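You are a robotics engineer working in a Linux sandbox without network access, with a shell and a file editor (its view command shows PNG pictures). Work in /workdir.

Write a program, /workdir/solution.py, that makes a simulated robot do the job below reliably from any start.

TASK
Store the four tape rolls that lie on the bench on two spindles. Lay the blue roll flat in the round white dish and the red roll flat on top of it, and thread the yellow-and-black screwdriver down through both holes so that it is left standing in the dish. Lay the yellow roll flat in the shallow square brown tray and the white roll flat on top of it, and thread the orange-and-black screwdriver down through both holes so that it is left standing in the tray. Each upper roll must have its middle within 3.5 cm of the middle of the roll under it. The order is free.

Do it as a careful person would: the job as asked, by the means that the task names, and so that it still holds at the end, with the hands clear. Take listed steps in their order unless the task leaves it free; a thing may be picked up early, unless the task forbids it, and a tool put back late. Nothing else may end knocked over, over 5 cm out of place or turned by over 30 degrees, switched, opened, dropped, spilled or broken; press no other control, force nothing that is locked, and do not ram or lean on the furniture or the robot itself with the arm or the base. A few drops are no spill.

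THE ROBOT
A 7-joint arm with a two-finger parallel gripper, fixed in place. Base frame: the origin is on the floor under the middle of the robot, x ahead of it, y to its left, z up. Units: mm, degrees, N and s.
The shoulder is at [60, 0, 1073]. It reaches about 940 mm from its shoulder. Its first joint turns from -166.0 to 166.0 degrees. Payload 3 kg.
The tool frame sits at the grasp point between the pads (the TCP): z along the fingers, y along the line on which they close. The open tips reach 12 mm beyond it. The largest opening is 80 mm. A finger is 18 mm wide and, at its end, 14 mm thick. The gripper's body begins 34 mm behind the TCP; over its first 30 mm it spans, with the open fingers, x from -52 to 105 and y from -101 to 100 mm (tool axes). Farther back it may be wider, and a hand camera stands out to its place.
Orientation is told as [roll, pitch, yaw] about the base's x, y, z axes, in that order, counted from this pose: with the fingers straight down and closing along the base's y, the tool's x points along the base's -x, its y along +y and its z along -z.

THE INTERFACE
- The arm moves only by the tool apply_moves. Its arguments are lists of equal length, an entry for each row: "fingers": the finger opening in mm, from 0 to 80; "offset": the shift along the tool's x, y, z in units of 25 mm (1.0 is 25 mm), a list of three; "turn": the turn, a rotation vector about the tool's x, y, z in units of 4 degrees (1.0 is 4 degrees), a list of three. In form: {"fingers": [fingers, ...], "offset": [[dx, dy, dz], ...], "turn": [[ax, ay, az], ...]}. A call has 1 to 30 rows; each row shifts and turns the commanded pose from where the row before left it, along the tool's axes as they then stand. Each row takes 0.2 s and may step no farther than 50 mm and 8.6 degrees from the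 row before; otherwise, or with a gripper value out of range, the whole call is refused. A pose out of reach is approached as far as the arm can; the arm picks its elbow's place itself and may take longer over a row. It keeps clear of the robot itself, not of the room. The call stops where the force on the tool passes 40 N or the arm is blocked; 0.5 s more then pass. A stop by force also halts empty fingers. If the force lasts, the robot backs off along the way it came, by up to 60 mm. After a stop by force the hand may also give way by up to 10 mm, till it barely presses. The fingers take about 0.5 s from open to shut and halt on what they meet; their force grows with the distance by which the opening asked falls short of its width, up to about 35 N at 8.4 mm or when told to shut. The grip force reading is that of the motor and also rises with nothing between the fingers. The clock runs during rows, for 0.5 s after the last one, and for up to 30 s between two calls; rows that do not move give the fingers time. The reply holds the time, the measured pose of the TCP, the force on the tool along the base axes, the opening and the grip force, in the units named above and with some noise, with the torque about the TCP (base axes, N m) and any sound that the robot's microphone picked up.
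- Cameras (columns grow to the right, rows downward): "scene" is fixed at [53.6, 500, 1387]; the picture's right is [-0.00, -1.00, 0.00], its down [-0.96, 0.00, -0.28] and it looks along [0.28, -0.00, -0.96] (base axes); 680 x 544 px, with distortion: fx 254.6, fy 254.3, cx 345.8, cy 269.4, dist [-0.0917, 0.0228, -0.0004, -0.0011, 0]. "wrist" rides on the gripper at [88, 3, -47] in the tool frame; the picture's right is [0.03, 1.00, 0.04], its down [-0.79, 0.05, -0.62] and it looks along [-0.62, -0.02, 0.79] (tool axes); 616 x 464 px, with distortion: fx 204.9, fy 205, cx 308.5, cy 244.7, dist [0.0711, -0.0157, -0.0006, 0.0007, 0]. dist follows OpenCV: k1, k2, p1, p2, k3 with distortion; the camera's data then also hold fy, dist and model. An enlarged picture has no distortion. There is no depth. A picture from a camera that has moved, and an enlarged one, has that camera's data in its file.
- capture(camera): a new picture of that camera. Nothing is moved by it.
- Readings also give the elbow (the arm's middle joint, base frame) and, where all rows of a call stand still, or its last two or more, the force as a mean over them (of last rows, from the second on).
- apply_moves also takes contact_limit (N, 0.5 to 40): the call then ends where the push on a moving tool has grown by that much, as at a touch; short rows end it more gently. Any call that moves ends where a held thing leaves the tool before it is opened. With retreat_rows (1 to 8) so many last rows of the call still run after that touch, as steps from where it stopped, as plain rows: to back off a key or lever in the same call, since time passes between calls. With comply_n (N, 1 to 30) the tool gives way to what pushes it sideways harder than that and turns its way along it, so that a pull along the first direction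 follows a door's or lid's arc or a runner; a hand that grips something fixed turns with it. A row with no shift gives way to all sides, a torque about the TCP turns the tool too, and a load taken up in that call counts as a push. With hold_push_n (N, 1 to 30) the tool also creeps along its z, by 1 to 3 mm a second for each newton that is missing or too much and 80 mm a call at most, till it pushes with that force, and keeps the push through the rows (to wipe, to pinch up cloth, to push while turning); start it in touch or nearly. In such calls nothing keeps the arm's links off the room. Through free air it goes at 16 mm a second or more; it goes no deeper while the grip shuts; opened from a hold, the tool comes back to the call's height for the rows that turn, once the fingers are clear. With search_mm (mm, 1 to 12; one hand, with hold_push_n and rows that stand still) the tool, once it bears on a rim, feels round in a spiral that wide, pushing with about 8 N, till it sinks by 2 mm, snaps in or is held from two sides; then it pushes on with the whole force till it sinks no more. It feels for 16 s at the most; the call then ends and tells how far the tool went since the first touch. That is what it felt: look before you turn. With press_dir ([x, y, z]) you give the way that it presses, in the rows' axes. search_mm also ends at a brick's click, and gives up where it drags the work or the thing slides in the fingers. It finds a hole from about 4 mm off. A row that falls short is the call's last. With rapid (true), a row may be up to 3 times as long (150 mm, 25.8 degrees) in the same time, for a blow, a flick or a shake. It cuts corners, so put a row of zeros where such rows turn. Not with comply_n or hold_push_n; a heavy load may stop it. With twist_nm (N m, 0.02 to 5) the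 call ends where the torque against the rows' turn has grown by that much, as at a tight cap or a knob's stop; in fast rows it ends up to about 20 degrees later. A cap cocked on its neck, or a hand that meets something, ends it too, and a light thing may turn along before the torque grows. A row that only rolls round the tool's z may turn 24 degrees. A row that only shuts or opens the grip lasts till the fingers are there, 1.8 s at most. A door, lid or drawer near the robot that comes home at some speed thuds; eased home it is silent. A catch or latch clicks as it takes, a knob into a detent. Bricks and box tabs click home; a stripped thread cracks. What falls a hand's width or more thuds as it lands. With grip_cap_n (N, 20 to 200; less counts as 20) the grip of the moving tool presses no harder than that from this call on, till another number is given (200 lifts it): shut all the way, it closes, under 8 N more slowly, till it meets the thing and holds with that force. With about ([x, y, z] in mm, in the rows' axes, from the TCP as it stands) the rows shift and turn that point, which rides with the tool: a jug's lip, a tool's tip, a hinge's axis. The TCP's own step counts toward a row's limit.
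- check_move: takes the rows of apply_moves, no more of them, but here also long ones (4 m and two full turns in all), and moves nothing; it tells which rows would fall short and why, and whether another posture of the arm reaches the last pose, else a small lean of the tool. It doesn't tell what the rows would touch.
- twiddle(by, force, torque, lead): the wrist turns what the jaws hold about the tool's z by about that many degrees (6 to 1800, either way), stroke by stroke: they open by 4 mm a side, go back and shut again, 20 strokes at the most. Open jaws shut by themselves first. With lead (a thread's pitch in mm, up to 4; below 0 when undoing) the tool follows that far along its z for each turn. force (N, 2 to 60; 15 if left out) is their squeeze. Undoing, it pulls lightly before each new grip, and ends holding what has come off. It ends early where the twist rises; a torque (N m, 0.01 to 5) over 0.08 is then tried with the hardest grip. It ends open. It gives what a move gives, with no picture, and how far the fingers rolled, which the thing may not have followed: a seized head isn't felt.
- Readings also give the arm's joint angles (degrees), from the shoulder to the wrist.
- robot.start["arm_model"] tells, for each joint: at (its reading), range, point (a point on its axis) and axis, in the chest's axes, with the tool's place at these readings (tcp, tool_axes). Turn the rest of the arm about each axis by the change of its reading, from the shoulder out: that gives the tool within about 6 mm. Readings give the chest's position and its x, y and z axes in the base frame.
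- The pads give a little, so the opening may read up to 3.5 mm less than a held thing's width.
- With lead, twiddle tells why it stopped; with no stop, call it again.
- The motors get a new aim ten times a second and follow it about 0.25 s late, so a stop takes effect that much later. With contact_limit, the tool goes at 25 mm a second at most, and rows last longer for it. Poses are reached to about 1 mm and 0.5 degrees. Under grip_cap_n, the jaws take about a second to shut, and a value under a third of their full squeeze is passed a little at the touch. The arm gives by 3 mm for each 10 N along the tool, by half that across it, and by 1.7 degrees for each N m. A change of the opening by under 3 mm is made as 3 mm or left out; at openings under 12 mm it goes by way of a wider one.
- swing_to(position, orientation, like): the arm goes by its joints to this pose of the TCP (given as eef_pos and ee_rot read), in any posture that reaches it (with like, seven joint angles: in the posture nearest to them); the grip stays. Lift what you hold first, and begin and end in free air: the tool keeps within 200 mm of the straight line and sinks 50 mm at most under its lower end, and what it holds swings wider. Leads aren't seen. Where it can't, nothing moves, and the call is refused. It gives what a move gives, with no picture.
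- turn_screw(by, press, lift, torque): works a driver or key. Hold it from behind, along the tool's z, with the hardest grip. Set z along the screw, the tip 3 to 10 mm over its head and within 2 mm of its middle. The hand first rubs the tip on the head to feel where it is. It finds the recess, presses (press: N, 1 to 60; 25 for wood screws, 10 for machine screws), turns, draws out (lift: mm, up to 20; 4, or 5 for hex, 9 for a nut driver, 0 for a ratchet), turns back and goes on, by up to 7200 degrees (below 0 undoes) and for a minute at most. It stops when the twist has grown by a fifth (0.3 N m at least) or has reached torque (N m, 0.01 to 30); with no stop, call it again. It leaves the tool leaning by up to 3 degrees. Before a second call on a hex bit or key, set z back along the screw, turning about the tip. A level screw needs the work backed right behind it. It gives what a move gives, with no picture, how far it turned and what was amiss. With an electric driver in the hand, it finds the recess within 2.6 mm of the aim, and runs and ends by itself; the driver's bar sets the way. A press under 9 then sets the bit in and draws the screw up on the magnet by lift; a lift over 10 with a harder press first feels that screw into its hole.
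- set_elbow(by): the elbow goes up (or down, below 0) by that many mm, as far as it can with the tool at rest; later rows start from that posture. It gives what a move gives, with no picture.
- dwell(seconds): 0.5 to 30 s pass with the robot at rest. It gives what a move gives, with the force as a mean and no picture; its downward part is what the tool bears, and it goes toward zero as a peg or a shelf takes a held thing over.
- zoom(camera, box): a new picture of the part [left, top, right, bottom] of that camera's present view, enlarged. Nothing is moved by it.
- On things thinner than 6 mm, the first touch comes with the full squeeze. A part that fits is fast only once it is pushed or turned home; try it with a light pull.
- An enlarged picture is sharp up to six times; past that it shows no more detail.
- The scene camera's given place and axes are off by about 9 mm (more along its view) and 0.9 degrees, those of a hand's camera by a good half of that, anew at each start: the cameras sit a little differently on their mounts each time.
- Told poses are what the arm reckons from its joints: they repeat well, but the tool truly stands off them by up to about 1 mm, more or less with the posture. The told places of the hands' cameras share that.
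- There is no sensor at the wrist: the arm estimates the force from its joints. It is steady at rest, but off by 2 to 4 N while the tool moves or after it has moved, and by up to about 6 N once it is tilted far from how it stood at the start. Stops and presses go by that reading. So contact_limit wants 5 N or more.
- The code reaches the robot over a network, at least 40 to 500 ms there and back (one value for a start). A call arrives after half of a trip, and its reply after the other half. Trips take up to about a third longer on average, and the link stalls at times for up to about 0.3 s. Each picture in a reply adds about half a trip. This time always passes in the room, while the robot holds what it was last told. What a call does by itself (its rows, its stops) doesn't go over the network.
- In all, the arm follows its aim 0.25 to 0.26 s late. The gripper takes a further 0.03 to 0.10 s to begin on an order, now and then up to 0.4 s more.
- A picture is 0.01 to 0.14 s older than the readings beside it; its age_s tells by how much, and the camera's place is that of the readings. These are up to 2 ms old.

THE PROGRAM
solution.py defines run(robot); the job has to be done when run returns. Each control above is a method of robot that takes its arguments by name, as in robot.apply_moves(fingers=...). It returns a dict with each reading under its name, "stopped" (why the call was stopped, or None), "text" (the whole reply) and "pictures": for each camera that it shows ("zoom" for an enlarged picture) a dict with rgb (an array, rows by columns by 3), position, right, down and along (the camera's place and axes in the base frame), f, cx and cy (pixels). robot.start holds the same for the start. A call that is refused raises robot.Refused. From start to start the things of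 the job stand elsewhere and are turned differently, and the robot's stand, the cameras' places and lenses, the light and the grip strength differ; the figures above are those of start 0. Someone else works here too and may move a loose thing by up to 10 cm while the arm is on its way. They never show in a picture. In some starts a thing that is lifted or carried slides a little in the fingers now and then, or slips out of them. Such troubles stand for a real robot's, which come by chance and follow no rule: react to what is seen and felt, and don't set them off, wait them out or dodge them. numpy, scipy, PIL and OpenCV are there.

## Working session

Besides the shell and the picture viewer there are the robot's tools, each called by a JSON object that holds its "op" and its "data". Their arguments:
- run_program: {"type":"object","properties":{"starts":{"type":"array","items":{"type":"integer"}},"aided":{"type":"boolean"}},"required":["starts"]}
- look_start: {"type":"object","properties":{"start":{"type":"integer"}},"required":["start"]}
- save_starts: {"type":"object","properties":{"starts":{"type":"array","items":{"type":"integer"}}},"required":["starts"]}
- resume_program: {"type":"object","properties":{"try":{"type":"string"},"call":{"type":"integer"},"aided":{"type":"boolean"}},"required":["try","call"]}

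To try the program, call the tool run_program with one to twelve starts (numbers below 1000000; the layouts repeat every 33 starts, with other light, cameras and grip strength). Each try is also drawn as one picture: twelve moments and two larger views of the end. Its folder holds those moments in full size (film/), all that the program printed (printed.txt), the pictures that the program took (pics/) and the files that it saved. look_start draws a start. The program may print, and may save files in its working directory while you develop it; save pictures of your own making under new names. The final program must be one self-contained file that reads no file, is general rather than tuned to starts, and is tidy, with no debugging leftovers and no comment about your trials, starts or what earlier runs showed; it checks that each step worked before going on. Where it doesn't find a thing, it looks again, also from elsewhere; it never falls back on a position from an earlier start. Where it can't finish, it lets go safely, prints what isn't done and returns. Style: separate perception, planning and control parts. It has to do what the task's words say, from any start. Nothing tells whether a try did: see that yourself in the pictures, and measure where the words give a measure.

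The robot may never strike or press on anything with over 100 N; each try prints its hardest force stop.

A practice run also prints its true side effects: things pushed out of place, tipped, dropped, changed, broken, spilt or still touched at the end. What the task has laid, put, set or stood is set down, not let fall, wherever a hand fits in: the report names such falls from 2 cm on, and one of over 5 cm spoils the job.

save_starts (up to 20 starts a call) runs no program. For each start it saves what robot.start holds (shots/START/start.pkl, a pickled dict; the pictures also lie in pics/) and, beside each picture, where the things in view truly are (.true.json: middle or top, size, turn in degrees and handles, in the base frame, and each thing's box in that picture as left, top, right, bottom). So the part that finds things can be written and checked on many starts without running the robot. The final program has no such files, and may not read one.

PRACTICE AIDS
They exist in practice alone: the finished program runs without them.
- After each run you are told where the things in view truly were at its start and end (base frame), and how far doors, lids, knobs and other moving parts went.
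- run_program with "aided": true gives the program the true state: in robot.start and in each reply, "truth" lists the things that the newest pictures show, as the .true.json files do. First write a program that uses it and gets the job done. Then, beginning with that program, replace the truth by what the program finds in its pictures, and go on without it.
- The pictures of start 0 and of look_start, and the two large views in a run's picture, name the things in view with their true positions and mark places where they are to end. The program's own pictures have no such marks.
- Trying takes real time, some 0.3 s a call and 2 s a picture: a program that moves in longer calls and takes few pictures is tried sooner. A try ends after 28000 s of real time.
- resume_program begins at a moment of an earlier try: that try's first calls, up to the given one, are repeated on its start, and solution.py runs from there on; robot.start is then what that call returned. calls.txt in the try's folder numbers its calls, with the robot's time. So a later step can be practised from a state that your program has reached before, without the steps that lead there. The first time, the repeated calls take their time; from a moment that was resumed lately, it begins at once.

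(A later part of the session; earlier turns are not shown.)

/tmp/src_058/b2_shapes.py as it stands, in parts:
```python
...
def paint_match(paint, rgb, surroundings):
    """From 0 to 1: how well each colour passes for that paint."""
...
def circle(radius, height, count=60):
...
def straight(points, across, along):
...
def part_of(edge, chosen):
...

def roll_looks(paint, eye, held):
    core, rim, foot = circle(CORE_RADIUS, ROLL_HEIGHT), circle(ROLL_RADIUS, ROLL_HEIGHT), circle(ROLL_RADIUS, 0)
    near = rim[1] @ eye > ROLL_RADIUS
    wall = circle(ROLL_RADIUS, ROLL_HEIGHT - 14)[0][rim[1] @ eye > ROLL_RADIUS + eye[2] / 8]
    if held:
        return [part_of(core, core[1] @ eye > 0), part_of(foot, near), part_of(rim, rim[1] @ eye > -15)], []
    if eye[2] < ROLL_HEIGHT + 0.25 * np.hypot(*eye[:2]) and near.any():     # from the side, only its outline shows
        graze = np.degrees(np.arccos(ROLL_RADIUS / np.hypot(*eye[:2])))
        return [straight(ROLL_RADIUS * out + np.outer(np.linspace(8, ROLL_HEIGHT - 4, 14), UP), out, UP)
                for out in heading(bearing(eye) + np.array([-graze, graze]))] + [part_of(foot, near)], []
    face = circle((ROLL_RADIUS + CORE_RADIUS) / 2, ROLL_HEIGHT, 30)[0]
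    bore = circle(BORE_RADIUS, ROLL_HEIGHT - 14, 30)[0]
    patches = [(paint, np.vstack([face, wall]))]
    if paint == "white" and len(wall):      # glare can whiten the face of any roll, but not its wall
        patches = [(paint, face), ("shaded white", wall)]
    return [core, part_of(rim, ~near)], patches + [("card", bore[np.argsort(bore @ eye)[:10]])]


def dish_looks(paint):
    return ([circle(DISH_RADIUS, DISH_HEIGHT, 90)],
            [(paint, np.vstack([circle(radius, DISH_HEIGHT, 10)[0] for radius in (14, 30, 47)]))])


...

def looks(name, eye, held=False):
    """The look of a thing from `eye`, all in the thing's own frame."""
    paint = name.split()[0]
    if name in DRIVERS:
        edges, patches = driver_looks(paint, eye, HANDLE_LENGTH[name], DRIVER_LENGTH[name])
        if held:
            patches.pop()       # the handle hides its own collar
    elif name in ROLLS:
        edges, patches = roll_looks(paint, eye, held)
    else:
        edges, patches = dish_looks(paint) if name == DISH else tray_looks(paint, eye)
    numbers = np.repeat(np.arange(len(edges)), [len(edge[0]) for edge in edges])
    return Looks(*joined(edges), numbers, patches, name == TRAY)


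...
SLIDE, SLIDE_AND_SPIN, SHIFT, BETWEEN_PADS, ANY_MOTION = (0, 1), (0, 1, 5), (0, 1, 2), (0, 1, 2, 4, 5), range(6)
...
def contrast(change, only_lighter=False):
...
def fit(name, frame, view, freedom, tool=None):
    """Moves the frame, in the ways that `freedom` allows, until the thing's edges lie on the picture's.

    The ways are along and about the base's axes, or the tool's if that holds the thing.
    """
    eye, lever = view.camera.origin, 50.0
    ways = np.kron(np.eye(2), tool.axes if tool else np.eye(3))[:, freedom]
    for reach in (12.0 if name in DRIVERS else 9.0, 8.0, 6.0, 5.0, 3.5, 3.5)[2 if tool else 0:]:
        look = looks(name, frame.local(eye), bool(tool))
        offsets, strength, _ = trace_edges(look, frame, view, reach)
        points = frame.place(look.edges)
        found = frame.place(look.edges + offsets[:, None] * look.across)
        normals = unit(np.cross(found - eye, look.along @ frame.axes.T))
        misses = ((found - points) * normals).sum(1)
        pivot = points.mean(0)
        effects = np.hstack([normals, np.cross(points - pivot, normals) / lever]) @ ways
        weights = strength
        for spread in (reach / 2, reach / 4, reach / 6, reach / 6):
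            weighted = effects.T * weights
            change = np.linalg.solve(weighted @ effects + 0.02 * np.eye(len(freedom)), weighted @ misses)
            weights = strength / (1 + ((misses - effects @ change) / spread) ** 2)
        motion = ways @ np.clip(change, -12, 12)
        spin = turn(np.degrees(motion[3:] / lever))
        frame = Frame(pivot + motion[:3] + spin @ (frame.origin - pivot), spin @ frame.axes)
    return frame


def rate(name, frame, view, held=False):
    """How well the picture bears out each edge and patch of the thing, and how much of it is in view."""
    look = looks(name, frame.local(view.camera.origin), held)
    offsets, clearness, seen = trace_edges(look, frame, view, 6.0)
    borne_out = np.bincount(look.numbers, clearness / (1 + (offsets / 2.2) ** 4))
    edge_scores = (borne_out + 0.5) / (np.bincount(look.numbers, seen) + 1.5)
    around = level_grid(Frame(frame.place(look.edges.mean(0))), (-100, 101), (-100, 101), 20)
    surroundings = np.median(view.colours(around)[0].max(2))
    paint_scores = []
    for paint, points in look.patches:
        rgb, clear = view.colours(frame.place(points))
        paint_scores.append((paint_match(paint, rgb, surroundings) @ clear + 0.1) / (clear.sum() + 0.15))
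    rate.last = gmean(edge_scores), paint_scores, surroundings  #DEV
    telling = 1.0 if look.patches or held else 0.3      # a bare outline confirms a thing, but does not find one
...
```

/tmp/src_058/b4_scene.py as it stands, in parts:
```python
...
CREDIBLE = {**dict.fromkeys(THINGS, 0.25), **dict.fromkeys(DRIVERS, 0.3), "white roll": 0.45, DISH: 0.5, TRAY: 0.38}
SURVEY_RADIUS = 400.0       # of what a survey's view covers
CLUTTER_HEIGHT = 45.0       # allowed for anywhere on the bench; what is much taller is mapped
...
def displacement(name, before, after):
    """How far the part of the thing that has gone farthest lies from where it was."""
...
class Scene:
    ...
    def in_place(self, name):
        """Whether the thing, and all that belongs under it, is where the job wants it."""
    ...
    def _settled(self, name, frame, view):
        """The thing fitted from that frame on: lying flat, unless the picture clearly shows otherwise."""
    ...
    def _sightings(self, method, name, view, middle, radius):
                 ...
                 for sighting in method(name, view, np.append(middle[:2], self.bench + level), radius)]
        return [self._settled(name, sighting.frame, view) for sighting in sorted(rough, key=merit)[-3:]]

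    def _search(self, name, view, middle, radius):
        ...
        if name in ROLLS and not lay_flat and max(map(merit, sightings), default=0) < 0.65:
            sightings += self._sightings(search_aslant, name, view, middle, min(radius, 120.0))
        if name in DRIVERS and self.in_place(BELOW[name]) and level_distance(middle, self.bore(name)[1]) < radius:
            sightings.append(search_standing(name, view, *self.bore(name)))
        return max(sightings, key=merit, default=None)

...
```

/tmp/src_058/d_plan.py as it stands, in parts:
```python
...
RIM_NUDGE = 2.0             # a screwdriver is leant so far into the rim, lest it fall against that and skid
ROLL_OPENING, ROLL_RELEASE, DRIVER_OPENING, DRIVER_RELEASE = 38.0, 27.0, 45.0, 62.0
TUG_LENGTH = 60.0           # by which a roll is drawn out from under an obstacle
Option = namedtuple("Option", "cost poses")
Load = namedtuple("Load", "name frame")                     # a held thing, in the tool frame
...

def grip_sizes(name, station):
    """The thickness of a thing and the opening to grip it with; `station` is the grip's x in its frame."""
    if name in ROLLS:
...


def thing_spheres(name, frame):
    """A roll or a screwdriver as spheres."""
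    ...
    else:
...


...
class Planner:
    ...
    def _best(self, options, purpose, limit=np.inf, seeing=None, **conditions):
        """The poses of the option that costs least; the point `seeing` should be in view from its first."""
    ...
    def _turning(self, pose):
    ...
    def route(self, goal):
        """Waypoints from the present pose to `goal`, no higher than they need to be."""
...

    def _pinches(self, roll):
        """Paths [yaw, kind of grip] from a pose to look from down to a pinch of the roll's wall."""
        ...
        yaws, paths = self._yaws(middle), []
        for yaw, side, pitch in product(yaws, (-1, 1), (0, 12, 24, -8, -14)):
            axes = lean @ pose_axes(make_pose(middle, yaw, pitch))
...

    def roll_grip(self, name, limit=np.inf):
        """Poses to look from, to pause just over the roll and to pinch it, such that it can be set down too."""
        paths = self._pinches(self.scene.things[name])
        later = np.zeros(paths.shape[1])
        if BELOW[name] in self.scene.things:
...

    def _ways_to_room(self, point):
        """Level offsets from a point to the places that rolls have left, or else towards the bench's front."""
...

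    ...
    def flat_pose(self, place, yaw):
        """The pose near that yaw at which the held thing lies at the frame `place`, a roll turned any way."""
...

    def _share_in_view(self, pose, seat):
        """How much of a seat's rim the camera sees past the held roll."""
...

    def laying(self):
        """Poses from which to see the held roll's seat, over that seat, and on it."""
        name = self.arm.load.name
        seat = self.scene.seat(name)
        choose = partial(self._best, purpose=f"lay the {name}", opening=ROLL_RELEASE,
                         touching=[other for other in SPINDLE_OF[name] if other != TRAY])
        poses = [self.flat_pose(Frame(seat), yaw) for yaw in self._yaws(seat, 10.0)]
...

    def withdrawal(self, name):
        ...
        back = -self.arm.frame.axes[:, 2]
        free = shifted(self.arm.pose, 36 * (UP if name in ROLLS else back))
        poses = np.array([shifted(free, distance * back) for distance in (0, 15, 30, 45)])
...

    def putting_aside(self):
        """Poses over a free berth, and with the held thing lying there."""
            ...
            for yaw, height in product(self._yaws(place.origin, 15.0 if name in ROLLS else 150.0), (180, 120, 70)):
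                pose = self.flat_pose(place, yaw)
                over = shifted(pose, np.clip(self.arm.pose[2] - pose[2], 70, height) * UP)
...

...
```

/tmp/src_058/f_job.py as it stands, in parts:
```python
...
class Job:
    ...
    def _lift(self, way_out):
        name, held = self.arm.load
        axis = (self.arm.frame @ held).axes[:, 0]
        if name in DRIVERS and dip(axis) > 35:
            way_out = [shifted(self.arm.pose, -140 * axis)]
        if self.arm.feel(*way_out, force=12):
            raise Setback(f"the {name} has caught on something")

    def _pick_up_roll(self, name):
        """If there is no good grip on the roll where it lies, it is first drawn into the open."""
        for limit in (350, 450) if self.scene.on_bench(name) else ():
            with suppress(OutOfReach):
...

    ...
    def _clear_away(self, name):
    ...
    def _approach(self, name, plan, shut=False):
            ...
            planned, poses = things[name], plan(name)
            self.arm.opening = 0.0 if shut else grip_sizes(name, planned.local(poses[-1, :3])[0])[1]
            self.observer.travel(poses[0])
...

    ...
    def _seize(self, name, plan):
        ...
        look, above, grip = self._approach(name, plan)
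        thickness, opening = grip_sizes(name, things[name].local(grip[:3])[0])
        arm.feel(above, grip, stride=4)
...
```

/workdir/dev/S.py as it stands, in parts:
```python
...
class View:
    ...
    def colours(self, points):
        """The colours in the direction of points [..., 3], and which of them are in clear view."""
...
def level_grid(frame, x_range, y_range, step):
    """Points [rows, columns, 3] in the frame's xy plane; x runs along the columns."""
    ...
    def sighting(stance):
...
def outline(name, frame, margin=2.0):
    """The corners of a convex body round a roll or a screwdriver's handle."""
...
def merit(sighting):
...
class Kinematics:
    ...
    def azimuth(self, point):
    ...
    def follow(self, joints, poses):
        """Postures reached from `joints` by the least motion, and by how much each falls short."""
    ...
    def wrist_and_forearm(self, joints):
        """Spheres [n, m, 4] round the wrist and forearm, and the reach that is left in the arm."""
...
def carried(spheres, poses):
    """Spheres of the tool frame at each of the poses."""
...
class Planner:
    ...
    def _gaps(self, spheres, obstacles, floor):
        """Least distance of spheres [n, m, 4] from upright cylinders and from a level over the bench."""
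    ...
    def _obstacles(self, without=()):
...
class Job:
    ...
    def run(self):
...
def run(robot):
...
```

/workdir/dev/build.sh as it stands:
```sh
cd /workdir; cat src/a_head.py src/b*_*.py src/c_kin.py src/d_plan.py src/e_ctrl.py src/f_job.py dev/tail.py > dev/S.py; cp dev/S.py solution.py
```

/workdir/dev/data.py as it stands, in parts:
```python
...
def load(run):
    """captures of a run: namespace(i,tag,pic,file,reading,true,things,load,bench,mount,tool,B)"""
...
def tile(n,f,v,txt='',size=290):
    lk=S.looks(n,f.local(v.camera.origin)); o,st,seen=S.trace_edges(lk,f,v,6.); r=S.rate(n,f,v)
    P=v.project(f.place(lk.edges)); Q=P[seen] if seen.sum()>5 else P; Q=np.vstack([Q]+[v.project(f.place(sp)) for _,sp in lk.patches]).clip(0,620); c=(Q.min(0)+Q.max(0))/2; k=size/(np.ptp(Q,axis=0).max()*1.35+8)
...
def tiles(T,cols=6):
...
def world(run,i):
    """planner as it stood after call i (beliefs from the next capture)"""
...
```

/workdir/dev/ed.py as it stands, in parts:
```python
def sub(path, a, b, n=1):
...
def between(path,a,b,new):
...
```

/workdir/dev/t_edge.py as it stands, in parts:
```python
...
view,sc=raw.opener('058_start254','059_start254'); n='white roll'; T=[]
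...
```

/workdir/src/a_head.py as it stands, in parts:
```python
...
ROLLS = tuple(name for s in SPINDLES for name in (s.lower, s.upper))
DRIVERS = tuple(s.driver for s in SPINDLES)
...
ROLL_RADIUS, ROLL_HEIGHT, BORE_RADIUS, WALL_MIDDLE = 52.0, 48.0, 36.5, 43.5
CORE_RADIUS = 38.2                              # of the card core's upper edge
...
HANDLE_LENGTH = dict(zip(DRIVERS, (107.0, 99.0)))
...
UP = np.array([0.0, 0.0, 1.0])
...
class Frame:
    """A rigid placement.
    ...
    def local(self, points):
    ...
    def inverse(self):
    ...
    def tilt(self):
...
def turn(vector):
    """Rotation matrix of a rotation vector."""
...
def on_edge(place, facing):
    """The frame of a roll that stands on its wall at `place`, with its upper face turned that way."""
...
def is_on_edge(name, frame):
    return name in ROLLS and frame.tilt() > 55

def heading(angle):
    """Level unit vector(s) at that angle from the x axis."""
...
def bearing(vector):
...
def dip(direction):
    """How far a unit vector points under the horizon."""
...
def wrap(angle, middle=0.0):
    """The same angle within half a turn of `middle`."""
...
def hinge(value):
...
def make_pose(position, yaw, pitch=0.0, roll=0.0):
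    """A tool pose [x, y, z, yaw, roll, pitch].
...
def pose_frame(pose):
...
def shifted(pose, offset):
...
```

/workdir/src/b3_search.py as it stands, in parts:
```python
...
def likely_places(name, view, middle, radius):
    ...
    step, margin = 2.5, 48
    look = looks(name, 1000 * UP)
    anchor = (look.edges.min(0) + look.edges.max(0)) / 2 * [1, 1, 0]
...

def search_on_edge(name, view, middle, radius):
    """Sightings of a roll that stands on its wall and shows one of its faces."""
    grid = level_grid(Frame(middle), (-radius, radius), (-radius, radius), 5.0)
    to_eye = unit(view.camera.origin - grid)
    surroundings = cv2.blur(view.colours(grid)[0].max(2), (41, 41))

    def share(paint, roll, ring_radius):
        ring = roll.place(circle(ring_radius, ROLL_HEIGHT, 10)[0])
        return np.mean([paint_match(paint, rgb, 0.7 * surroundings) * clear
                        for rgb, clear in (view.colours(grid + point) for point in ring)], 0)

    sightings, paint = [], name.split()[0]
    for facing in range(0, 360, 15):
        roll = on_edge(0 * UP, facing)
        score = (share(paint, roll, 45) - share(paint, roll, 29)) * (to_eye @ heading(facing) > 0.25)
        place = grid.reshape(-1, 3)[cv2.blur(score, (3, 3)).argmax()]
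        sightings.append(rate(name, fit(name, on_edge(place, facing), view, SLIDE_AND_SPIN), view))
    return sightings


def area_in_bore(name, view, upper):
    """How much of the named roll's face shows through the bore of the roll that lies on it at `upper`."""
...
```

View /workdir/view/s.png

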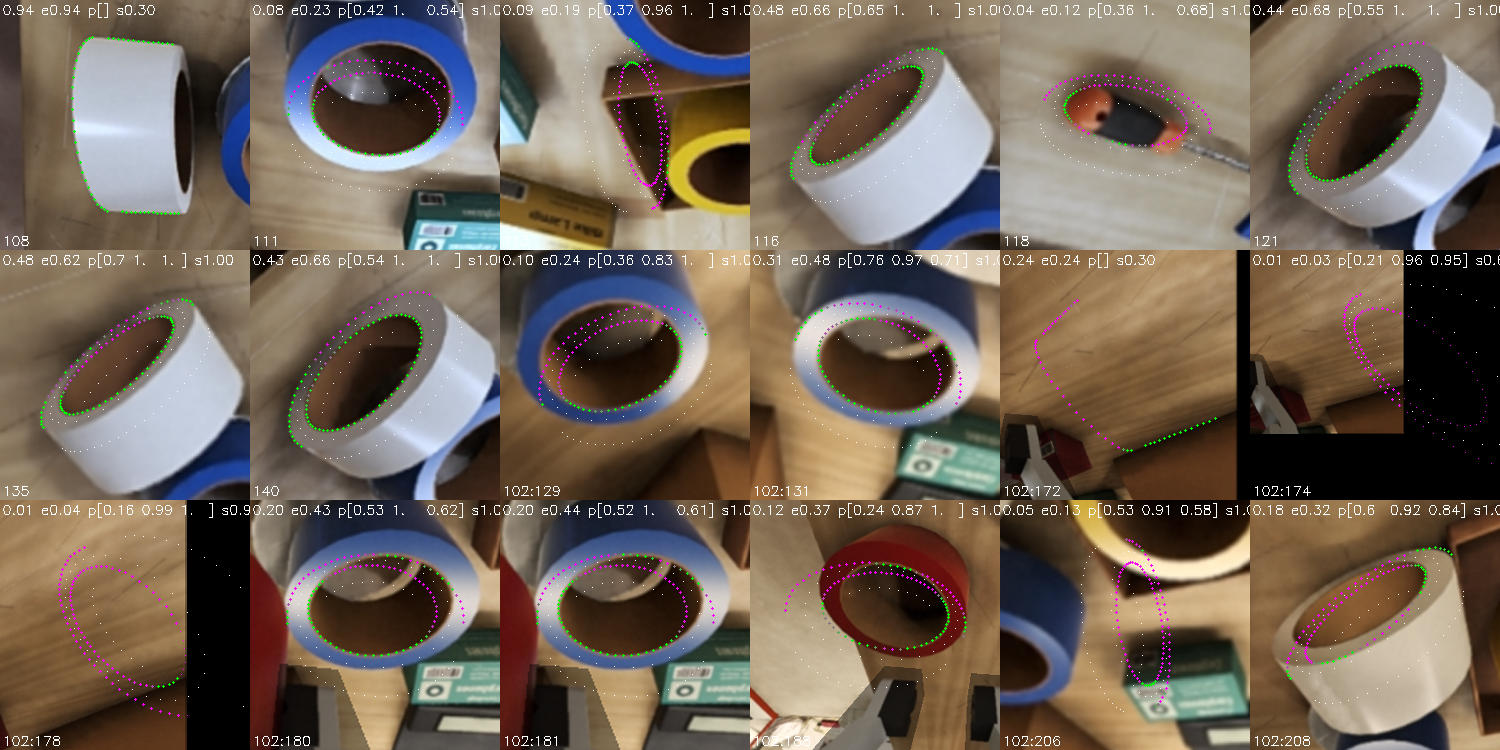

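```bash
cd /workdir && cat > /tmp/e.py <<'E'
from ed import *
f='src/b2_shapes.py'
sub(f,'''def roll_looks(paint, eye, held):''','''def shows_face(eye):
    return eye[2] > ROLL_HEIGHT + 0.25 * np.hypot(*eye[:2])


def roll_flanks(eye):
    """The two straight lines of a roll's outline."""
    graze = np.degrees(np.arccos(ROLL_RADIUS / np.hypot(*eye[:2])))
    return [straight(ROLL_RADIUS * out + np.outer(np.linspace(8, ROLL_HEIGHT - 4, 14), UP), out, UP)
            for out in heading(bearing(eye) + np.array([-graze, graze]))]


def roll_looks(paint, eye, held):''')
between(f,'''    if eye[2] < ROLL_HEIGHT + 0.25 * np.hypot(*eye[:2]) and near.any():''','''    face = circle(''','''    if near.any() and not shows_face(eye):
        return roll_flanks(eye) + [part_of(foot, near)], []
''')
sub(f,'''def dish_looks(paint):''','''def standing_roll_looks(paint, eye):
    core, rim, foot = circle(CORE_RADIUS, ROLL_HEIGHT), circle(ROLL_RADIUS, ROLL_HEIGHT), circle(ROLL_RADIUS, 0)
    near = rim[1] @ eye > ROLL_RADIUS
    wall = np.vstack([circle(ROLL_RADIUS, height)[0][np.argsort(rim[1] @ eye)[-10:]] for height in (8, 40)])
    return roll_flanks(eye) + [part_of(foot, near), core if shows_face(eye) else part_of(rim, near)], [(paint, wall)]


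def dish_looks(paint):''')
sub(f,'''def looks(name, eye, held=False):
    """The look of a thing from `eye`, all in the thing's own frame."""
    paint = name.split()[0]
''','''def looks(name, frame, eye, held=False):
    """The look from `eye` of a thing that lies at `frame`, given in that frame."""
    paint, eye = name.split()[0], frame.local(eye)
''')
sub(f,'''    elif name in ROLLS:
        edges, patches = roll_looks''','''    elif is_on_edge(name, frame) and np.hypot(*eye[:2]) > ROLL_RADIUS + 10 and not held:
        edges, patches = standing_roll_looks(paint, eye)
    elif name in ROLLS:
        edges, patches = roll_looks''')
sub(f,'looks(name, frame.local(eye), bool(tool))','looks(name, frame, eye, bool(tool))')
sub(f,'looks(name, frame.local(view.camera.origin), held)','looks(name, frame, view.camera.origin, held)')
f='src/b3_search.py'
sub(f,'looks(name, 1000 * UP)','looks(name, Frame(0 * UP), 1000 * UP)')
between(f,'def search_on_edge(','def area_in_bore(','''def search_on_edge(name, view, middle, radius):
    """Sightings of a roll that stands on its wall. Its look is worked out anew for each square of the bench."""
    eye, half, guesses = view.camera.origin, 50.0, []
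    span = (half - radius, half + radius)
    squares = level_grid(Frame(middle), span, span, 2 * half).reshape(-1, 3)
    shifts = level_grid(Frame(0 * UP), (-half, half), (-half, half), 5.0).reshape(-1, 1, 3)
    for place, aside in product(squares, range(-90, 90, 10)):
        roll = on_edge(place, bearing(eye - place) + aside)
        look = looks(name, roll, eye)
        (inside, _), (outside, clear) = (view.colours(roll.place(look.edges + side * look.across)[::3] + shifts)
                                         for side in (-4.0, 4.0))
        paint, points = look.patches[0]
        painted = paint_match(paint, view.colours(roll.place(points[::3]) + shifts)[0], outside.max(2).mean())
        score = (np.minimum(contrast(inside - outside) / 70, 1) * clear).mean(1) * painted.mean(1)
        guesses.append((score.max(), Frame(shifts[score.argmax(), 0]) @ roll))
    return [rate(name, fit(name, roll, view, SLIDE_AND_SPIN), view)
            for _, roll in sorted(guesses, key=lambda guess: guess[0])[-12:]]


''')
sub('dev/data.py','S.looks(n,f.local(v.camera.origin))','S.looks(n,f,v.camera.origin)')
E
dev/py /tmp/e.py && sh dev/build.sh && grep -n 'looks(' dev/tail.py; dev/py dev/t_edge.py | cut -d'|' -f1
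```

```text
108 0.8s 0.67 [572. 295. 874.] 63 
111 0.8s 0.9 [572. 295. 874.] -117 
113 0.8s 0.6 [573. 295. 874.] 64 
116 2.8s 0.88 [571. 294. 874.] -117 
118 2.9s 0.88 [571. 295. 874.] -117 
121 2.8s 0.89 [572. 294. 874.] -117 
135 2.7s 0.87 [572. 295. 874.] -117 
140 2.7s 0.9 [572. 294. 874.] -117 
102:129 0.7s 0.69 [492. 358. 880.] 57 
102:131 0.8s 0.91 [493. 356. 880.] -123 
102:172 0.8s 0.1 [654. 230. 880.] 145 
102:174 0.8s 0.14 [691. 169. 880.] -173 
102:178 0.8s 0.09 [652. 231. 880.] 147 
102:180 0.8s 0.74 [492. 356. 880.] -122 
102:181 0.7s 0.75 [492. 356. 880.] -122 
102:188 0.8s 0.17 [550. 200. 880.] 71 
102:206 0.8s 0.87 [491. 356. 880.] -124 
102:208 0.8s 0.91 [492. 356. 880.] -123 
```

View /workdir/view/s.png

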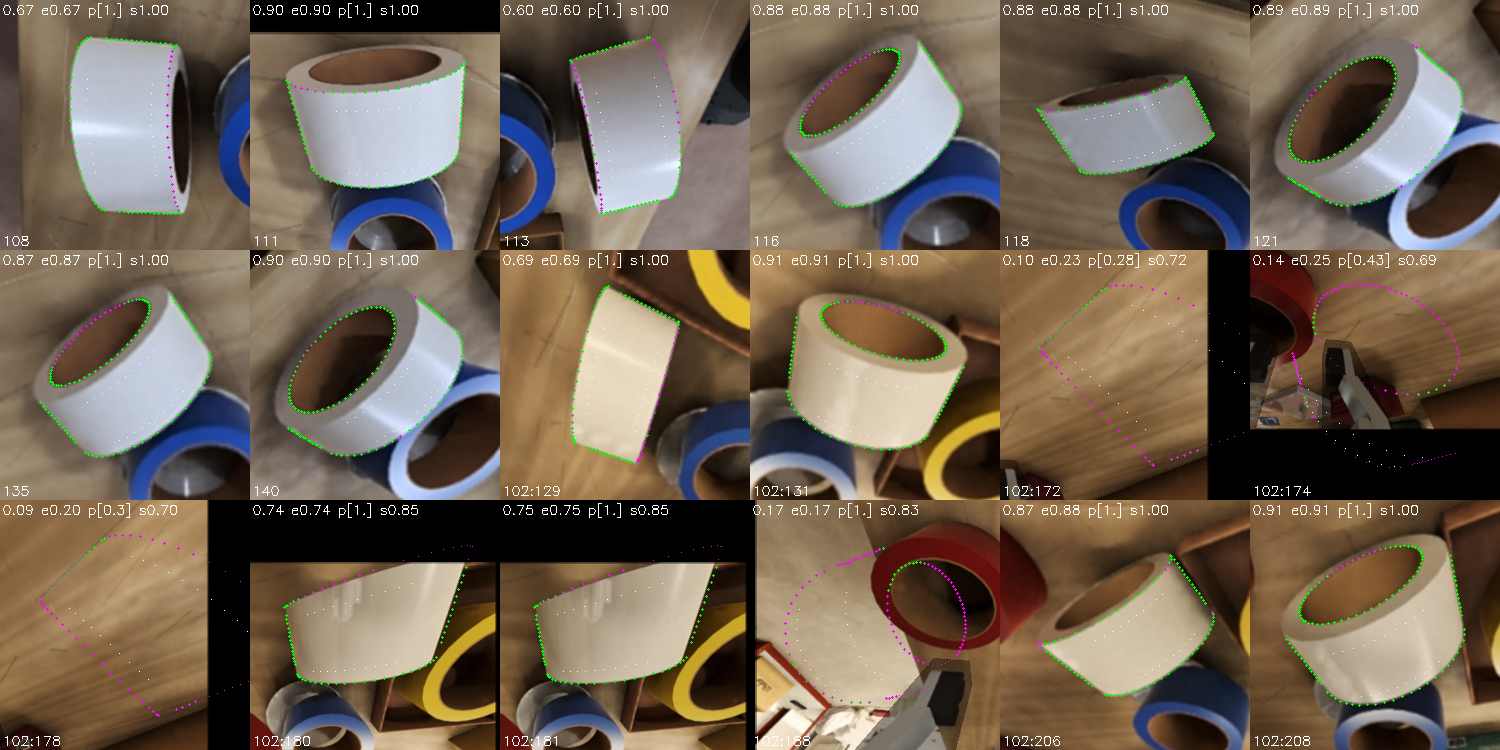

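```bash
cd /workdir; nproc; cat > dev/t_edge2.py <<'E'
import data,S,numpy as np,glob,multiprocessing as mp,cv2
def job(run):
    cv2.setNumThreads(1); out=[]; E=data.load(run); rng=np.random.default_rng(1)
    E=[e for e in E if not e.load]
    for k in rng.choice(len(E),7,replace=False):
        e=E[k]; v=data.view(e); mid=v.camera.origin+130*S.heading(S.bearing(v.camera.axes[:,2])); mid[2]=e.final_bench
        for n in S.ROLLS:
            b=max(S.search_on_edge(n,v,mid,300.),key=S.merit); out.append((S.merit(b),n,data.tile(n,b.frame,v,'%s %s %d'%(n[:-5],run[-7:],e.i),250) if S.merit(b)>.2 else None))
    return out
R=sorted(glob.glob('/workdir/runs/026_*')+glob.glob('/workdir/runs/057_*'))
with mp.Pool() as p: O=sorted(sum(p.map(job,R),[]),key=lambda o:-o[0])
for n in S.ROLLS: print(n,np.round([o[0] for o in O if o[1]==n][:10],2))
data.tiles([o[2] for o in O[:12]])
E
time dev/py dev/t_edge2.py
```

```text
2multiprocessing.pool.RemoteTraceback: 
"""
Traceback (most recent call last):
  File "/workdir/dev/t_edge2.py", line 8, in job
    b=max(S.search_on_edge(n,v,mid,300.),key=S.merit); out.append((S.merit(b),n,data.tile(n,b.frame,v,'%s %s %d'%(n[:-5],run[-7:],e.i),250) if S.merit(b)>.2 else None))
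          ~~~~~~~~~~~~~~~~^^^^^^^^^^^^^^
  File "/workdir/dev/S.py", line 593, in search_on_edge
    paint, points = look.patches[0]
                    ~~~~~~~~~~~~^^^
IndexError: list index out of range
"""

The above exception was the direct cause of the following exception:

Traceback (most recent call last):
  File "/workdir/dev/t_edge2.py", line 11, in <module>
    with mp.Pool() as p: O=sorted(sum(p.map(job,R),[]),key=lambda o:-o[0])
                                      ~~~~~^^^^^^^
IndexError: list index out of range

real	2m55.042s
user	5m45.286s
sys	0m0.164s
```

View /workdir/view/s.png

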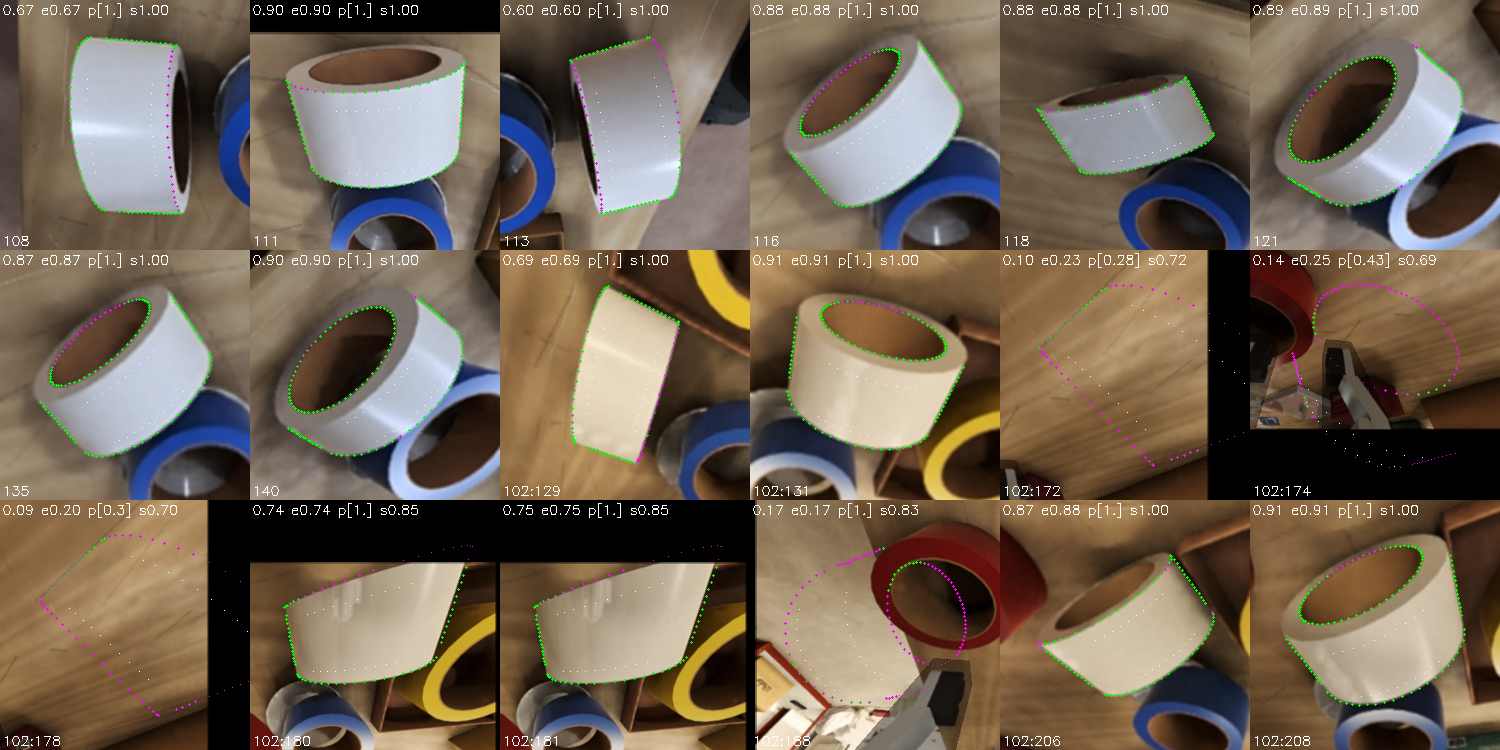

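```bash
cd /workdir && cat > /tmp/e.py <<'E'
from ed import *
f='src/b2_shapes.py'
sub(f,' and np.hypot(*eye[:2]) > ROLL_RADIUS + 10 and not held',' and not held')
sub(f,'''def standing_roll_looks(paint, eye):
''','''def standing_roll_looks(paint, eye):
    eye = eye + hinge(ROLL_RADIUS + 15 - np.hypot(*eye[:2])) * heading(bearing(eye))     # so that the wall shows
''')
E
dev/py /tmp/e.py && sh dev/build.sh && time dev/py dev/t_edge2.py
```

```text
blue roll [0.28 0.28 0.27 0.25 0.25 0.24 0.24 0.24 0.23 0.23]
red roll [0.35 0.34 0.32 0.32 0.29 0.29 0.28 0.27 0.26 0.26]
yellow roll [0.43 0.41 0.39 0.37 0.37 0.37 0.37 0.36 0.36 0.35]
white roll [0.47 0.41 0.41 0.41 0.41 0.4  0.4  0.39 0.36 0.36]
real	8m30.741s
user	15m34.117s
sys	0m0.242s
```

```bash
cd /workdir && cat > /tmp/e.py <<'E'
from ed import *
f='src/b4_scene.py'
sub(f,'''SURVEY_RADIUS = 400.0''','''CREDIBLE_ON_EDGE = 0.52     # for a roll that stands on its wall
SURVEY_RADIUS = 400.0''')
sub(f,'''        return [self._settled(name, sighting.frame, view) for sighting in sorted(rough, key=merit)[-3:]]
''','''        settled = (self._settled(name, sighting.frame, view) for sighting in sorted(rough, key=merit)[-3:])
        return [sighting for sighting in settled if not self._is_another_roll(name, sighting.frame)]

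    def _is_another_roll(self, name, frame):
        return name in ROLLS and any(self.in_place(other) and displacement(other, self.things[other], frame) < 30
                                     for other in ROLLS if other != name)
''')
sub(f,'''min(radius, 120.0))
''','''min(radius, 120.0))
            standing = search_on_edge(name, view, np.append(middle[:2], self.bench), radius)
            sightings += [sighting for sighting in standing if merit(sighting) > CREDIBLE_ON_EDGE]
''')
f='src/d_plan.py'
sub(f,'def _pinches(self, roll):','def _pinches(self, roll, pitches=(0, 12, 24, -8, -14)):')
sub(f,'product(yaws, (-1, 1), (0, 12, 24, -8, -14))','product(yaws, (-1, 1), pitches)')
sub(f,'''        paths = self._pinches(self.scene.things[name])
''','''        if is_on_edge(name, self.scene.things[name]):
            return self._standing_roll_grip(name)
        paths = self._pinches(self.scene.things[name])
''')
sub(f,'''    def _ways_to_room(self, point):''','''    def _standing_roll_grip(self, name):
        """A slanting pinch through either face; the hand lies low for it, so best at the open front of the bench."""
        roll = self.scene.things[name]
        faces = roll, roll @ Frame(ROLL_HEIGHT * UP, turn([180, 0, 0]))
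        paths = np.reshape([self._pinches(face, [-20]) for face in faces], (-1, 3, 6))
        paths[..., 3] = wrap(paths[..., 3], self.kinematics.azimuth(roll.origin) + 45)
        options = [Option(self._turning(path[0]) + self.scene.front.local(path[0, :3])[0], path) for path in paths]
        return self._best(options, f"grip the {name}", opening=ROLL_OPENING, touching=[name], clutter=10.0)

    def _ways_to_room(self, point):''')
f='src/f_job.py'
sub(f,'''        axis = (self.arm.frame @ held).axes[:, 0]
        if name in DRIVERS and dip(axis) > 35:
            way_out = [shifted(self.arm.pose, -140 * axis)]
''','''        frame = self.arm.frame @ held
        if name in DRIVERS and dip(frame.axes[:, 0]) > 35:
            way_out = [shifted(self.arm.pose, -140 * frame.axes[:, 0])]
        elif is_on_edge(name, frame):
            way_out = [shifted(self.arm.pose, 60 * UP)]
''')
E
dev/py /tmp/e.py && sh dev/build.sh && cat > dev/t_edge3.py <<'E'
import data,S,numpy as np,io
for run,i,places in (('059_start254',86,[(573,294),(680,200),(520,390),(740,260)]),('052_start102',129,[(493,357)])):
    p,e=data.world('/workdir/runs/'+run,i); S.OUT=io.StringIO(); n='white roll'; p.arm.load=None
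    if run[:3]=='059':
        g=S.make_pose([600,330,1080],20,-15); p.arm.joints=p.kinematics.follow(p.kinematics.follow(p.kinematics.home[None],g[None])[0],g[None])[0][0]; p.arm.pose=g
    for pl in places:
        row=[]
        for fa in range(0,180,15):
            p.scene.things[n]=S.on_edge(np.array([*pl,p.scene.bench]),fa); C=[]
            S.note_plan=lambda pl,pu,c,pa:C.append(c.min())
            try: g=p.roll_grip(n)[-1]; row.append('%d:%d(y%d r%d)'%(fa,C[-1],g[3],g[4]))
            except S.OutOfReach: row.append('%d:--'%fa)
        print(pl,' '.join(row))
E
dev/py dev/t_edge3.py
```

```text
(573, 294) 0:-- 15:-- 30:-- 45:-- 60:-- 75:-- 90:-- 105:-- 120:-- 135:-- 150:-- 165:--
(680, 200) 0:-- 15:-- 30:-- 45:-- 60:-- 75:-- 90:-- 105:-- 120:-- 135:-- 150:-- 165:--
(520, 390) 0:-- 15:-- 30:-- 45:-- 60:-- 75:-- 90:-- 105:-- 120:-- 135:-- 150:-- 165:--
(740, 260) 0:-- 15:-- 30:-- 45:-- 60:-- 75:-- 90:-- 105:-- 120:-- 135:-- 150:-- 165:--
(493, 357) 0:-- 15:-- 30:-- 45:-- 60:-- 75:-- 90:-- 105:-- 120:-- 135:-- 150:-- 165:--/workdir/dev/S.py:1300: UserWarning: Gimbal lock detected. Setting third angle to zero since it is not possible to uniquely determine all angles.
  paths = np.reshape([self._pinches(face, [-20]) for face in faces], (-1, 3, 6))
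```

```bash
cd /workdir && cat > /tmp/t.py <<'E'
import data,S,numpy as np,io
np.set_printoptions(suppress=True,linewidth=200)
p,e=data.world('/workdir/runs/052_start102',129); n='white roll'; k=p.kinematics; print(k.limits.round(),p.arm.pose.round(),p.arm.joints)
roll=S.on_edge(np.array([493,357,p.scene.bench]),57+180); p.scene.things[n]=roll
P=p._pinches(roll,[-20]).reshape(-1,3,6)
print(P[::2,-1].round())
for pa in P:
    g=pa[-1]
    if abs(g[4])<20 and 50<g[5]<80:
        g[3]=S.wrap(g[3],k.azimuth(g)+45); j=p.arm.joints[None]
        for s in np.linspace(0,1,30): j,sh=k.follow(j,(p.arm.pose+s*(g-p.arm.pose))[None])
        links,spare=k.wrist_and_forearm(j); body=np.concatenate([S.carried(S.HAND_SPHERES,g[None]),links],1)
        print(g.round(),j.round(),sh.round(1),p._gaps(body,p._obstacles(),10),p._gaps(body,p._obstacles([n]),10))
E
dev/py /tmp/t.py 2>&1 | tail -42
```

```text
[[-164.  164.]
 [ -99.   99.]
 [-164.  164.]
 [  29.  174.]
 [-164.  164.]
 [ -33.  179.]
 [-209.  119.]] [ 499.  397. 1090.  -17.   -0.  -15.] [ 67.4   3.4 -22.3 114.  -14.6  56.7  69.3]
[[ 463.  364.  847. -123.   48.   70.]
 [ 471.  359.  841. -123.   63.   70.]
 [ 480.  354.  837. -123.   78.   70.]
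 [ 489.  347.  836.   57.   87. -110.]
 [ 499.  341.  838.   57.   72. -110.]
 [ 507.  336.  843.   57.   57. -110.]
 [ 515.  331.  851.   57.   42. -110.]
 [ 520.  328.  860.   57.   27. -110.]
 [ 523.  325.  871.   57.   12. -110.]
 [ 524.  325.  882.   57.   -3. -110.]
 [ 522.  326.  893.   57.  -18. -110.]
 [ 518.  329.  903.   57.  -33. -110.]
 [ 512.  333.  912.   57.  -48. -110.]
 [ 504.  338.  919.   57.  -63. -110.]
 [ 495.  344.  922.   57.  -78. -110.]
 [ 486.  350.  923.  237.  -87.   70.]
 [ 476.  356.  921.  237.  -72.   70.]
 [ 468.  362.  916.  237.  -57.   70.]
 [ 460.  366.  909.  237.  -42.   70.]
 [ 455.  370.  900.  237.  -27.   70.]
 [ 452.  372.  889.  237.  -12.   70.]
 [ 451.  372.  877.  237.    3.   70.]
 [ 453.  371.  866.  237.   18.   70.]]
[452. 372. 889. 237. -12.  70.] [[  56.   12.  -15.  147. -164.   50.   28.]] [162.2] [-16.02365494] [13.56846491]
[523. 325. 871. 237. -12.  70.] [[  43.   18.  -12.  143. -164.   53.   33.]] [205.2] [-15.11077118] [-4.51985219]
[451. 372. 877. 237.   3.  70.] [[  59.   14.  -16.  146. -164.   50.    9.]] [131.5] [-15.53676224] [5.7962343]
[524. 325. 882. 237.   3.  70.] [[  47.   16.  -14.  142. -164.   49.   16.]] [176.7] [-15.77170181] [10.3494625]
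[453. 371. 866. 237.  18.  70.] [[  62.   17.  -19.  146. -164.   53.   -9.]] [103.1] [-15.25937653] [-10.9947276]
[522. 326. 893. 237.  18.  70.] [[  51.   15.  -18.  142. -164.   48.   -3.]] [147.2] [-16.11321259] [15.88975091]
```

```bash
cd /workdir; cat > /tmp/e.py <<'E'
from ed import *
sub('src/a_head.py','frame.tilt() > 55','abs(frame.tilt() - 90) < 30')
f='src/d_plan.py'
sub(f,'def _pinches(self, roll, pitches=(0, 12, 24, -8, -14)):','def _pinches(self, roll):')
sub(f,'product(yaws, (-1, 1), pitches)','product(yaws, (-1, 1), (0, 12, 24, -8, -14))')
between(f,'    def _standing_roll_grip(self, name):','    def _ways_to_room','''    def _standing_roll_grip(self, name):
        """Like `roll_grip`, for a roll that stands on its wall: it is taken at the top, by its faces."""
        roll = self.scene.things[name]
        top = roll.place(ROLL_HEIGHT / 2 * UP) + WALL_MIDDLE * UP
        options = []
        for way, pitch in product((-90, 90), (0, -10, 10, -20, 20)):
            grip = make_pose(top, wrap(bearing(roll.axes[:, 2]) + way, self.kinematics.azimuth(top) + 45), pitch)
            options.append(Option(self._turning(grip), [shifted(grip, 90 * UP), shifted(grip, 36 * UP), grip]))
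        return self._best(options, f"grip the {name}", opening=STANDING_ROLL_OPENING, touching=[name])

''')
between(f,'def grip_sizes(','def thing_spheres','''def grip_sizes(name, frame, point):
    """The thickness of a thing at a point, and the opening to grip it there."""
    if name in ROLLS:
        return (ROLL_HEIGHT, STANDING_ROLL_OPENING) if is_on_edge(name, frame) else (16.0, ROLL_OPENING)
    return (5.5, 17.0) if frame.local(point)[0] > HANDLE_LENGTH[name] else (31.0, DRIVER_OPENING)


''')
sub(f,'ROLL_OPENING, ROLL_RELEASE, DRIVER_OPENING, DRIVER_RELEASE = 38.0, 27.0, 45.0, 62.0','ROLL_OPENING, ROLL_RELEASE, STANDING_ROLL_OPENING = 38.0, 27.0, 66.0\nDRIVER_OPENING, DRIVER_RELEASE = 45.0, 62.0')
sub(f,'grip_sizes(name, station)','grip_sizes(name, driver, point)')
sub(f,'''    def _share_in_view(''','''    def _tipping_pose(self, place, yaw):
        """The pose at which a roll that is held by its faces leans on its rim, ready to sink flat onto `place`."""
        pose = make_pose(0 * UP, yaw, roll=48.0)
        spheres = carried(thing_spheres(*self.arm.load), pose[None])[0]
        return shifted(pose, place.origin - (spheres[:, 2] - spheres[:, 3] - 2).min() * UP)

    def _share_in_view(''')
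sub(f,"36 * (UP if name in ROLLS else back))","36 * (UP if name in ROLLS and self.scene.things[name].tilt() < 30 else back))")
sub(f,'''        name = self.arm.load.name
        options = []
        for berth, nearer''','''        name = self.arm.load.name
        pose_at = self._tipping_pose if is_on_edge(*self.arm.load) else self.flat_pose
        options = []
        for berth, nearer''')
sub(f,'pose = self.flat_pose(place, yaw)','pose = pose_at(place, yaw)')
f='src/f_job.py'
sub(f,'''        frame = self.arm.frame @ held
        if name in DRIVERS and dip(frame.axes[:, 0]) > 35:
            way_out = [shifted(self.arm.pose, -140 * frame.axes[:, 0])]
        elif is_on_edge(name, frame):
            way_out = [shifted(self.arm.pose, 60 * UP)]
''','''        axis = (self.arm.frame @ held).axes[:, 0]
        if name in DRIVERS and dip(axis) > 35:
            way_out = [shifted(self.arm.pose, -140 * axis)]
''')
sub(f,'grip_sizes(name, planned.local(poses[-1, :3])[0])','grip_sizes(name, planned, poses[-1, :3])')
sub(f,'grip_sizes(name, things[name].local(grip[:3])[0])','grip_sizes(name, things[name], grip[:3])')
sub(f,'''        """If there is no good grip on the roll where it lies, it is first drawn into the open."""
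''','''        """A roll that stands on its wall is first laid flat; one that has no good grip is drawn into the open."""
        if is_on_edge(name, self.scene.things[name]):
            self._clear_away(name)
''')
E
dev/py /tmp/e.py && sh dev/build.sh && cat > dev/t_edge3.py <<'E'
import data,S,numpy as np,io
for run,i,places in (('052_start102',129,[(493,357),(560,300),(680,200)]),):
    for pl in places:
        row=[]
        for fa in range(0,180,30):
            p,e=data.world('/workdir/runs/'+run,i); S.OUT=io.StringIO(); n='white roll'; p.arm.load=None
            p.scene.things[n]=S.on_edge(np.array([*pl,p.scene.bench]),fa); C=[]
            S.note_plan=lambda pl,pu,c,pa:C.append(c.min())
            try:
                look,_,g=p.roll_grip(n); p.arm.load=S.Load(n,S.pose_frame(g).inverse()@p.scene.things.pop(n)); j=p.arm.joints[None]
                for s in np.linspace(0,1,20): j,_=p.kinematics.follow(j,(p.arm.pose+s*(look-p.arm.pose))[None])
                p.arm.joints,p.arm.pose=j[0],look
                o,l=p.putting_aside(); p.route(o); row.append('%d: %s %s'%(fa,np.round(C),l.round()))
            except S.OutOfReach as x: row.append('%d:-- %s'%(fa,x))
        print(pl,*row,sep='\n  ')
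E
dev/py dev/t_edge3.py; sed -n 1,19p dev/tail.py; sed -n 34,80p dev/tail.py
```

```text
(493, 357)
  0: [ 40. 166.  44.] [504. 228. 907.  90.  48.   0.]
  30: [ 35. 174.  48.] [504. 228. 907.  30.  48.   0.]
  60: [ 33. 168.  44.] [504. 228. 907.   0.  48.   0.]
  90: [ 33. 166.  44.] [504. 228. 907.   0.  48.   0.]
  120: [ 35. 166.  44.] [504. 228. 907.  30.  48.   0.]
  150: [ 38. 166.  44.] [504. 228. 907.  60.  48.   0.]
(560, 300)
  0: [ 40. 158.  43.] [504. 228. 907.  90.  48.   0.]
  30: [ 36. 163.  44.] [504. 228. 907.   0.  48.   0.]
  60: [ 34. 158.  43.] [504. 228. 907. -30.  48.   0.]
  90: [ 33. 158.  43.] [504. 228. 907.   0.  48.   0.]
  120: [ 35. 158.  43.] [504. 228. 907.  30.  48.   0.]
  150: [ 38. 158.  43.] [504. 228. 907.  60.  48.   0.]
(680, 200)
  0: [ 38. 182.  45.] [504. 228. 907. -15.  48.   0.]
  30: [ 35. 177.  52.] [504. 228. 907. -45.  48.   0.]
  60: [ 33. 176.  45.] [504. 228. 907. -30.  48.   0.]
  90: [ 33. 176.  45.] [504. 228. 907.   0.  48.   0.]
  120: [ 35. 176.  45.] [504. 228. 907.  30.  48.   0.]
  150: [ 38. 176.  45.] [504. 228. 907.  60.  48.   0.]


import pickle,time,traceback,itertools
KEY={'blue roll':'blue','red roll':'red','yellow roll':'yellow','white roll':'white',DISH:'dish',TRAY:'tray',DRIVERS[0]:'sy',DRIVERS[1]:'so'}
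def parse(things,prev=None):
    o={};rolls=[]
    for x in things:
        n=x['name']
        if n=='parcel tape roll': rolls.append(x)
        elif n=='trinket dish' and 'centre' in x:o['dish']=x
        elif n=='brown tray':o['tray']=dict(x,centre=x['top'])
        elif n=='tray':o['tray']=x
        elif n=='flat screwdriver':o['sy']=x
        elif n=='cross screwdriver':o['so']=x
    names=['blue','red','yellow','white']
    if 0<len(rolls)<4 and prev and all(k in prev for k in names):
        names=min(itertools.combinations(names,len(rolls)),key=lambda c:sum(np.linalg.norm(np.subtract(prev[k]['centre'],r['centre']))**.3 for k,r in zip(c,rolls)))
    for k,r in zip(names,rolls):o[k]=r
    return o
        def f(**kw):
            rep=getattr(s.r,n)(**kw); s.t.update(parse(rep.get('truth',[]),s.t)); j=s.job
            tag='/'.join(x.name for x in traceback.extract_stack() if x.name[0]=='_' and x.name not in('_run_module_as_main','_run_code','_attempt','_bring','_apply','_follow') or x.name in('find','feel','grip'))
            if n=='capture': kw=dict(kw,state=dict(things={k:(v.origin,v.axes) for k,v in j.scene.things.items()},load=j.arm.load and (j.arm.load.name,j.arm.load.frame.origin,j.arm.load.frame.axes),bench=j.scene.bench,front=j.scene.front and (j.scene.front.origin,j.scene.front.axes),mount=(j.scene.mount.origin,j.scene.mount.axes)),true=dict(s.t))
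            s.log.append((n,dict(kw,tag=tag),{k:(v if k!='pictures' else {c:{a:b for a,b in p.items() if a!='rgb'} for c,p in v.items()}) for k,v in rep.items()}))
            if rep.get('stopped'): note('stopped',tag,rep['stopped'][:90])
            return rep
        return f
SPY=None; OUT=None
def note(*a):
    if SPY: print(len(SPY.log)-1,*a,file=OUT,flush=True)
    elif OUT: print(*a,file=OUT)
def true_error(name,frame,tool=None):
    if not SPY or KEY[name] not in SPY.t: return ''
    x=SPY.t[KEY[name]]; t=true_frame(name,x,SPY.B,tool)
    if name in DRIVERS: return 'err %s tip %s'%((frame.place([37,0,0])-t.place([37,0,0])).round(1),(frame.place([210,0,0])-t.place([210,0,0])).round(1))
    return 'err %s tilt %.1f/%s'%((frame.place(24*UP)-t.place(24*UP)).round(1),frame.tilt(),x.get('tilt'))
def note_seen(name,best):
    note(' seen',name,*(('%.2f %.2f'%(best.score,best.seen),best.frame.origin.round(),true_error(name,best.frame)) if best else ['NONE']))
def note_held(name,tool,held,best):
    f=tool.inverse()@best.frame
    note(' held',name,'%.2f %.2f'%(best.score,best.seen),held.origin.round(1),f.origin.round(1),true_error(name,best.frame,tool),'| was',true_error(name,tool@held,tool))
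def note_plan(planner,purpose,costs,paths):
    note(' plan',purpose,'cost %.0f'%costs.min(),'ok %d/%d'%(np.isfinite(costs).sum(),len(costs)),paths[np.argmin(costs)][-1 if purpose!='travel' else 0].round(),'cpu %.0f'%time.process_time())
np.set_printoptions(suppress=True,linewidth=200)
real_run=run; real_init=Job.__init__
def spy_init(self,robot): real_init(self,robot); robot.job=self
def run(robot):
    global SPY,OUT
    SPY=Spy(robot); OUT=open('dev.txt','w'); Job.__init__=spy_init
    try: real_run(SPY)
    except Exception: note(traceback.format_exc()); print(traceback.format_exc()[-600:])
    finally:
        note('END',{k:(np.round(v['centre']).tolist(),v.get('tilt')) for k,v in SPY.t.items()},'bench err %.1f'%(SPY.job.scene.bench-SPY.B))
        OUT.close(); pickle.dump(SPY.log,open('log.pkl','wb')); np.save('tall.npy',SPY.job.scene.tall.data)
```

```bash
cd /workdir && sh dev/resume.sh 059_start254 'sc.forget("white roll"); sc.lose("white roll",Frame([620,330,930]))' && tail -c 300 solution.py
```

```text
k:Frame(*v) for k,v in BLOB['first'].items()}
    for k in sc.things: sc._note_berth(k); sc.last_seen[k]=sc.things[k]
    sc.things={k:Frame(*v) for k,v in st['things'].items()}
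    job.observer.survey=lambda:job.arm.pause(.5)
    sc.forget("white roll"); sc.lose("white roll",Frame([620,330,930]))
```

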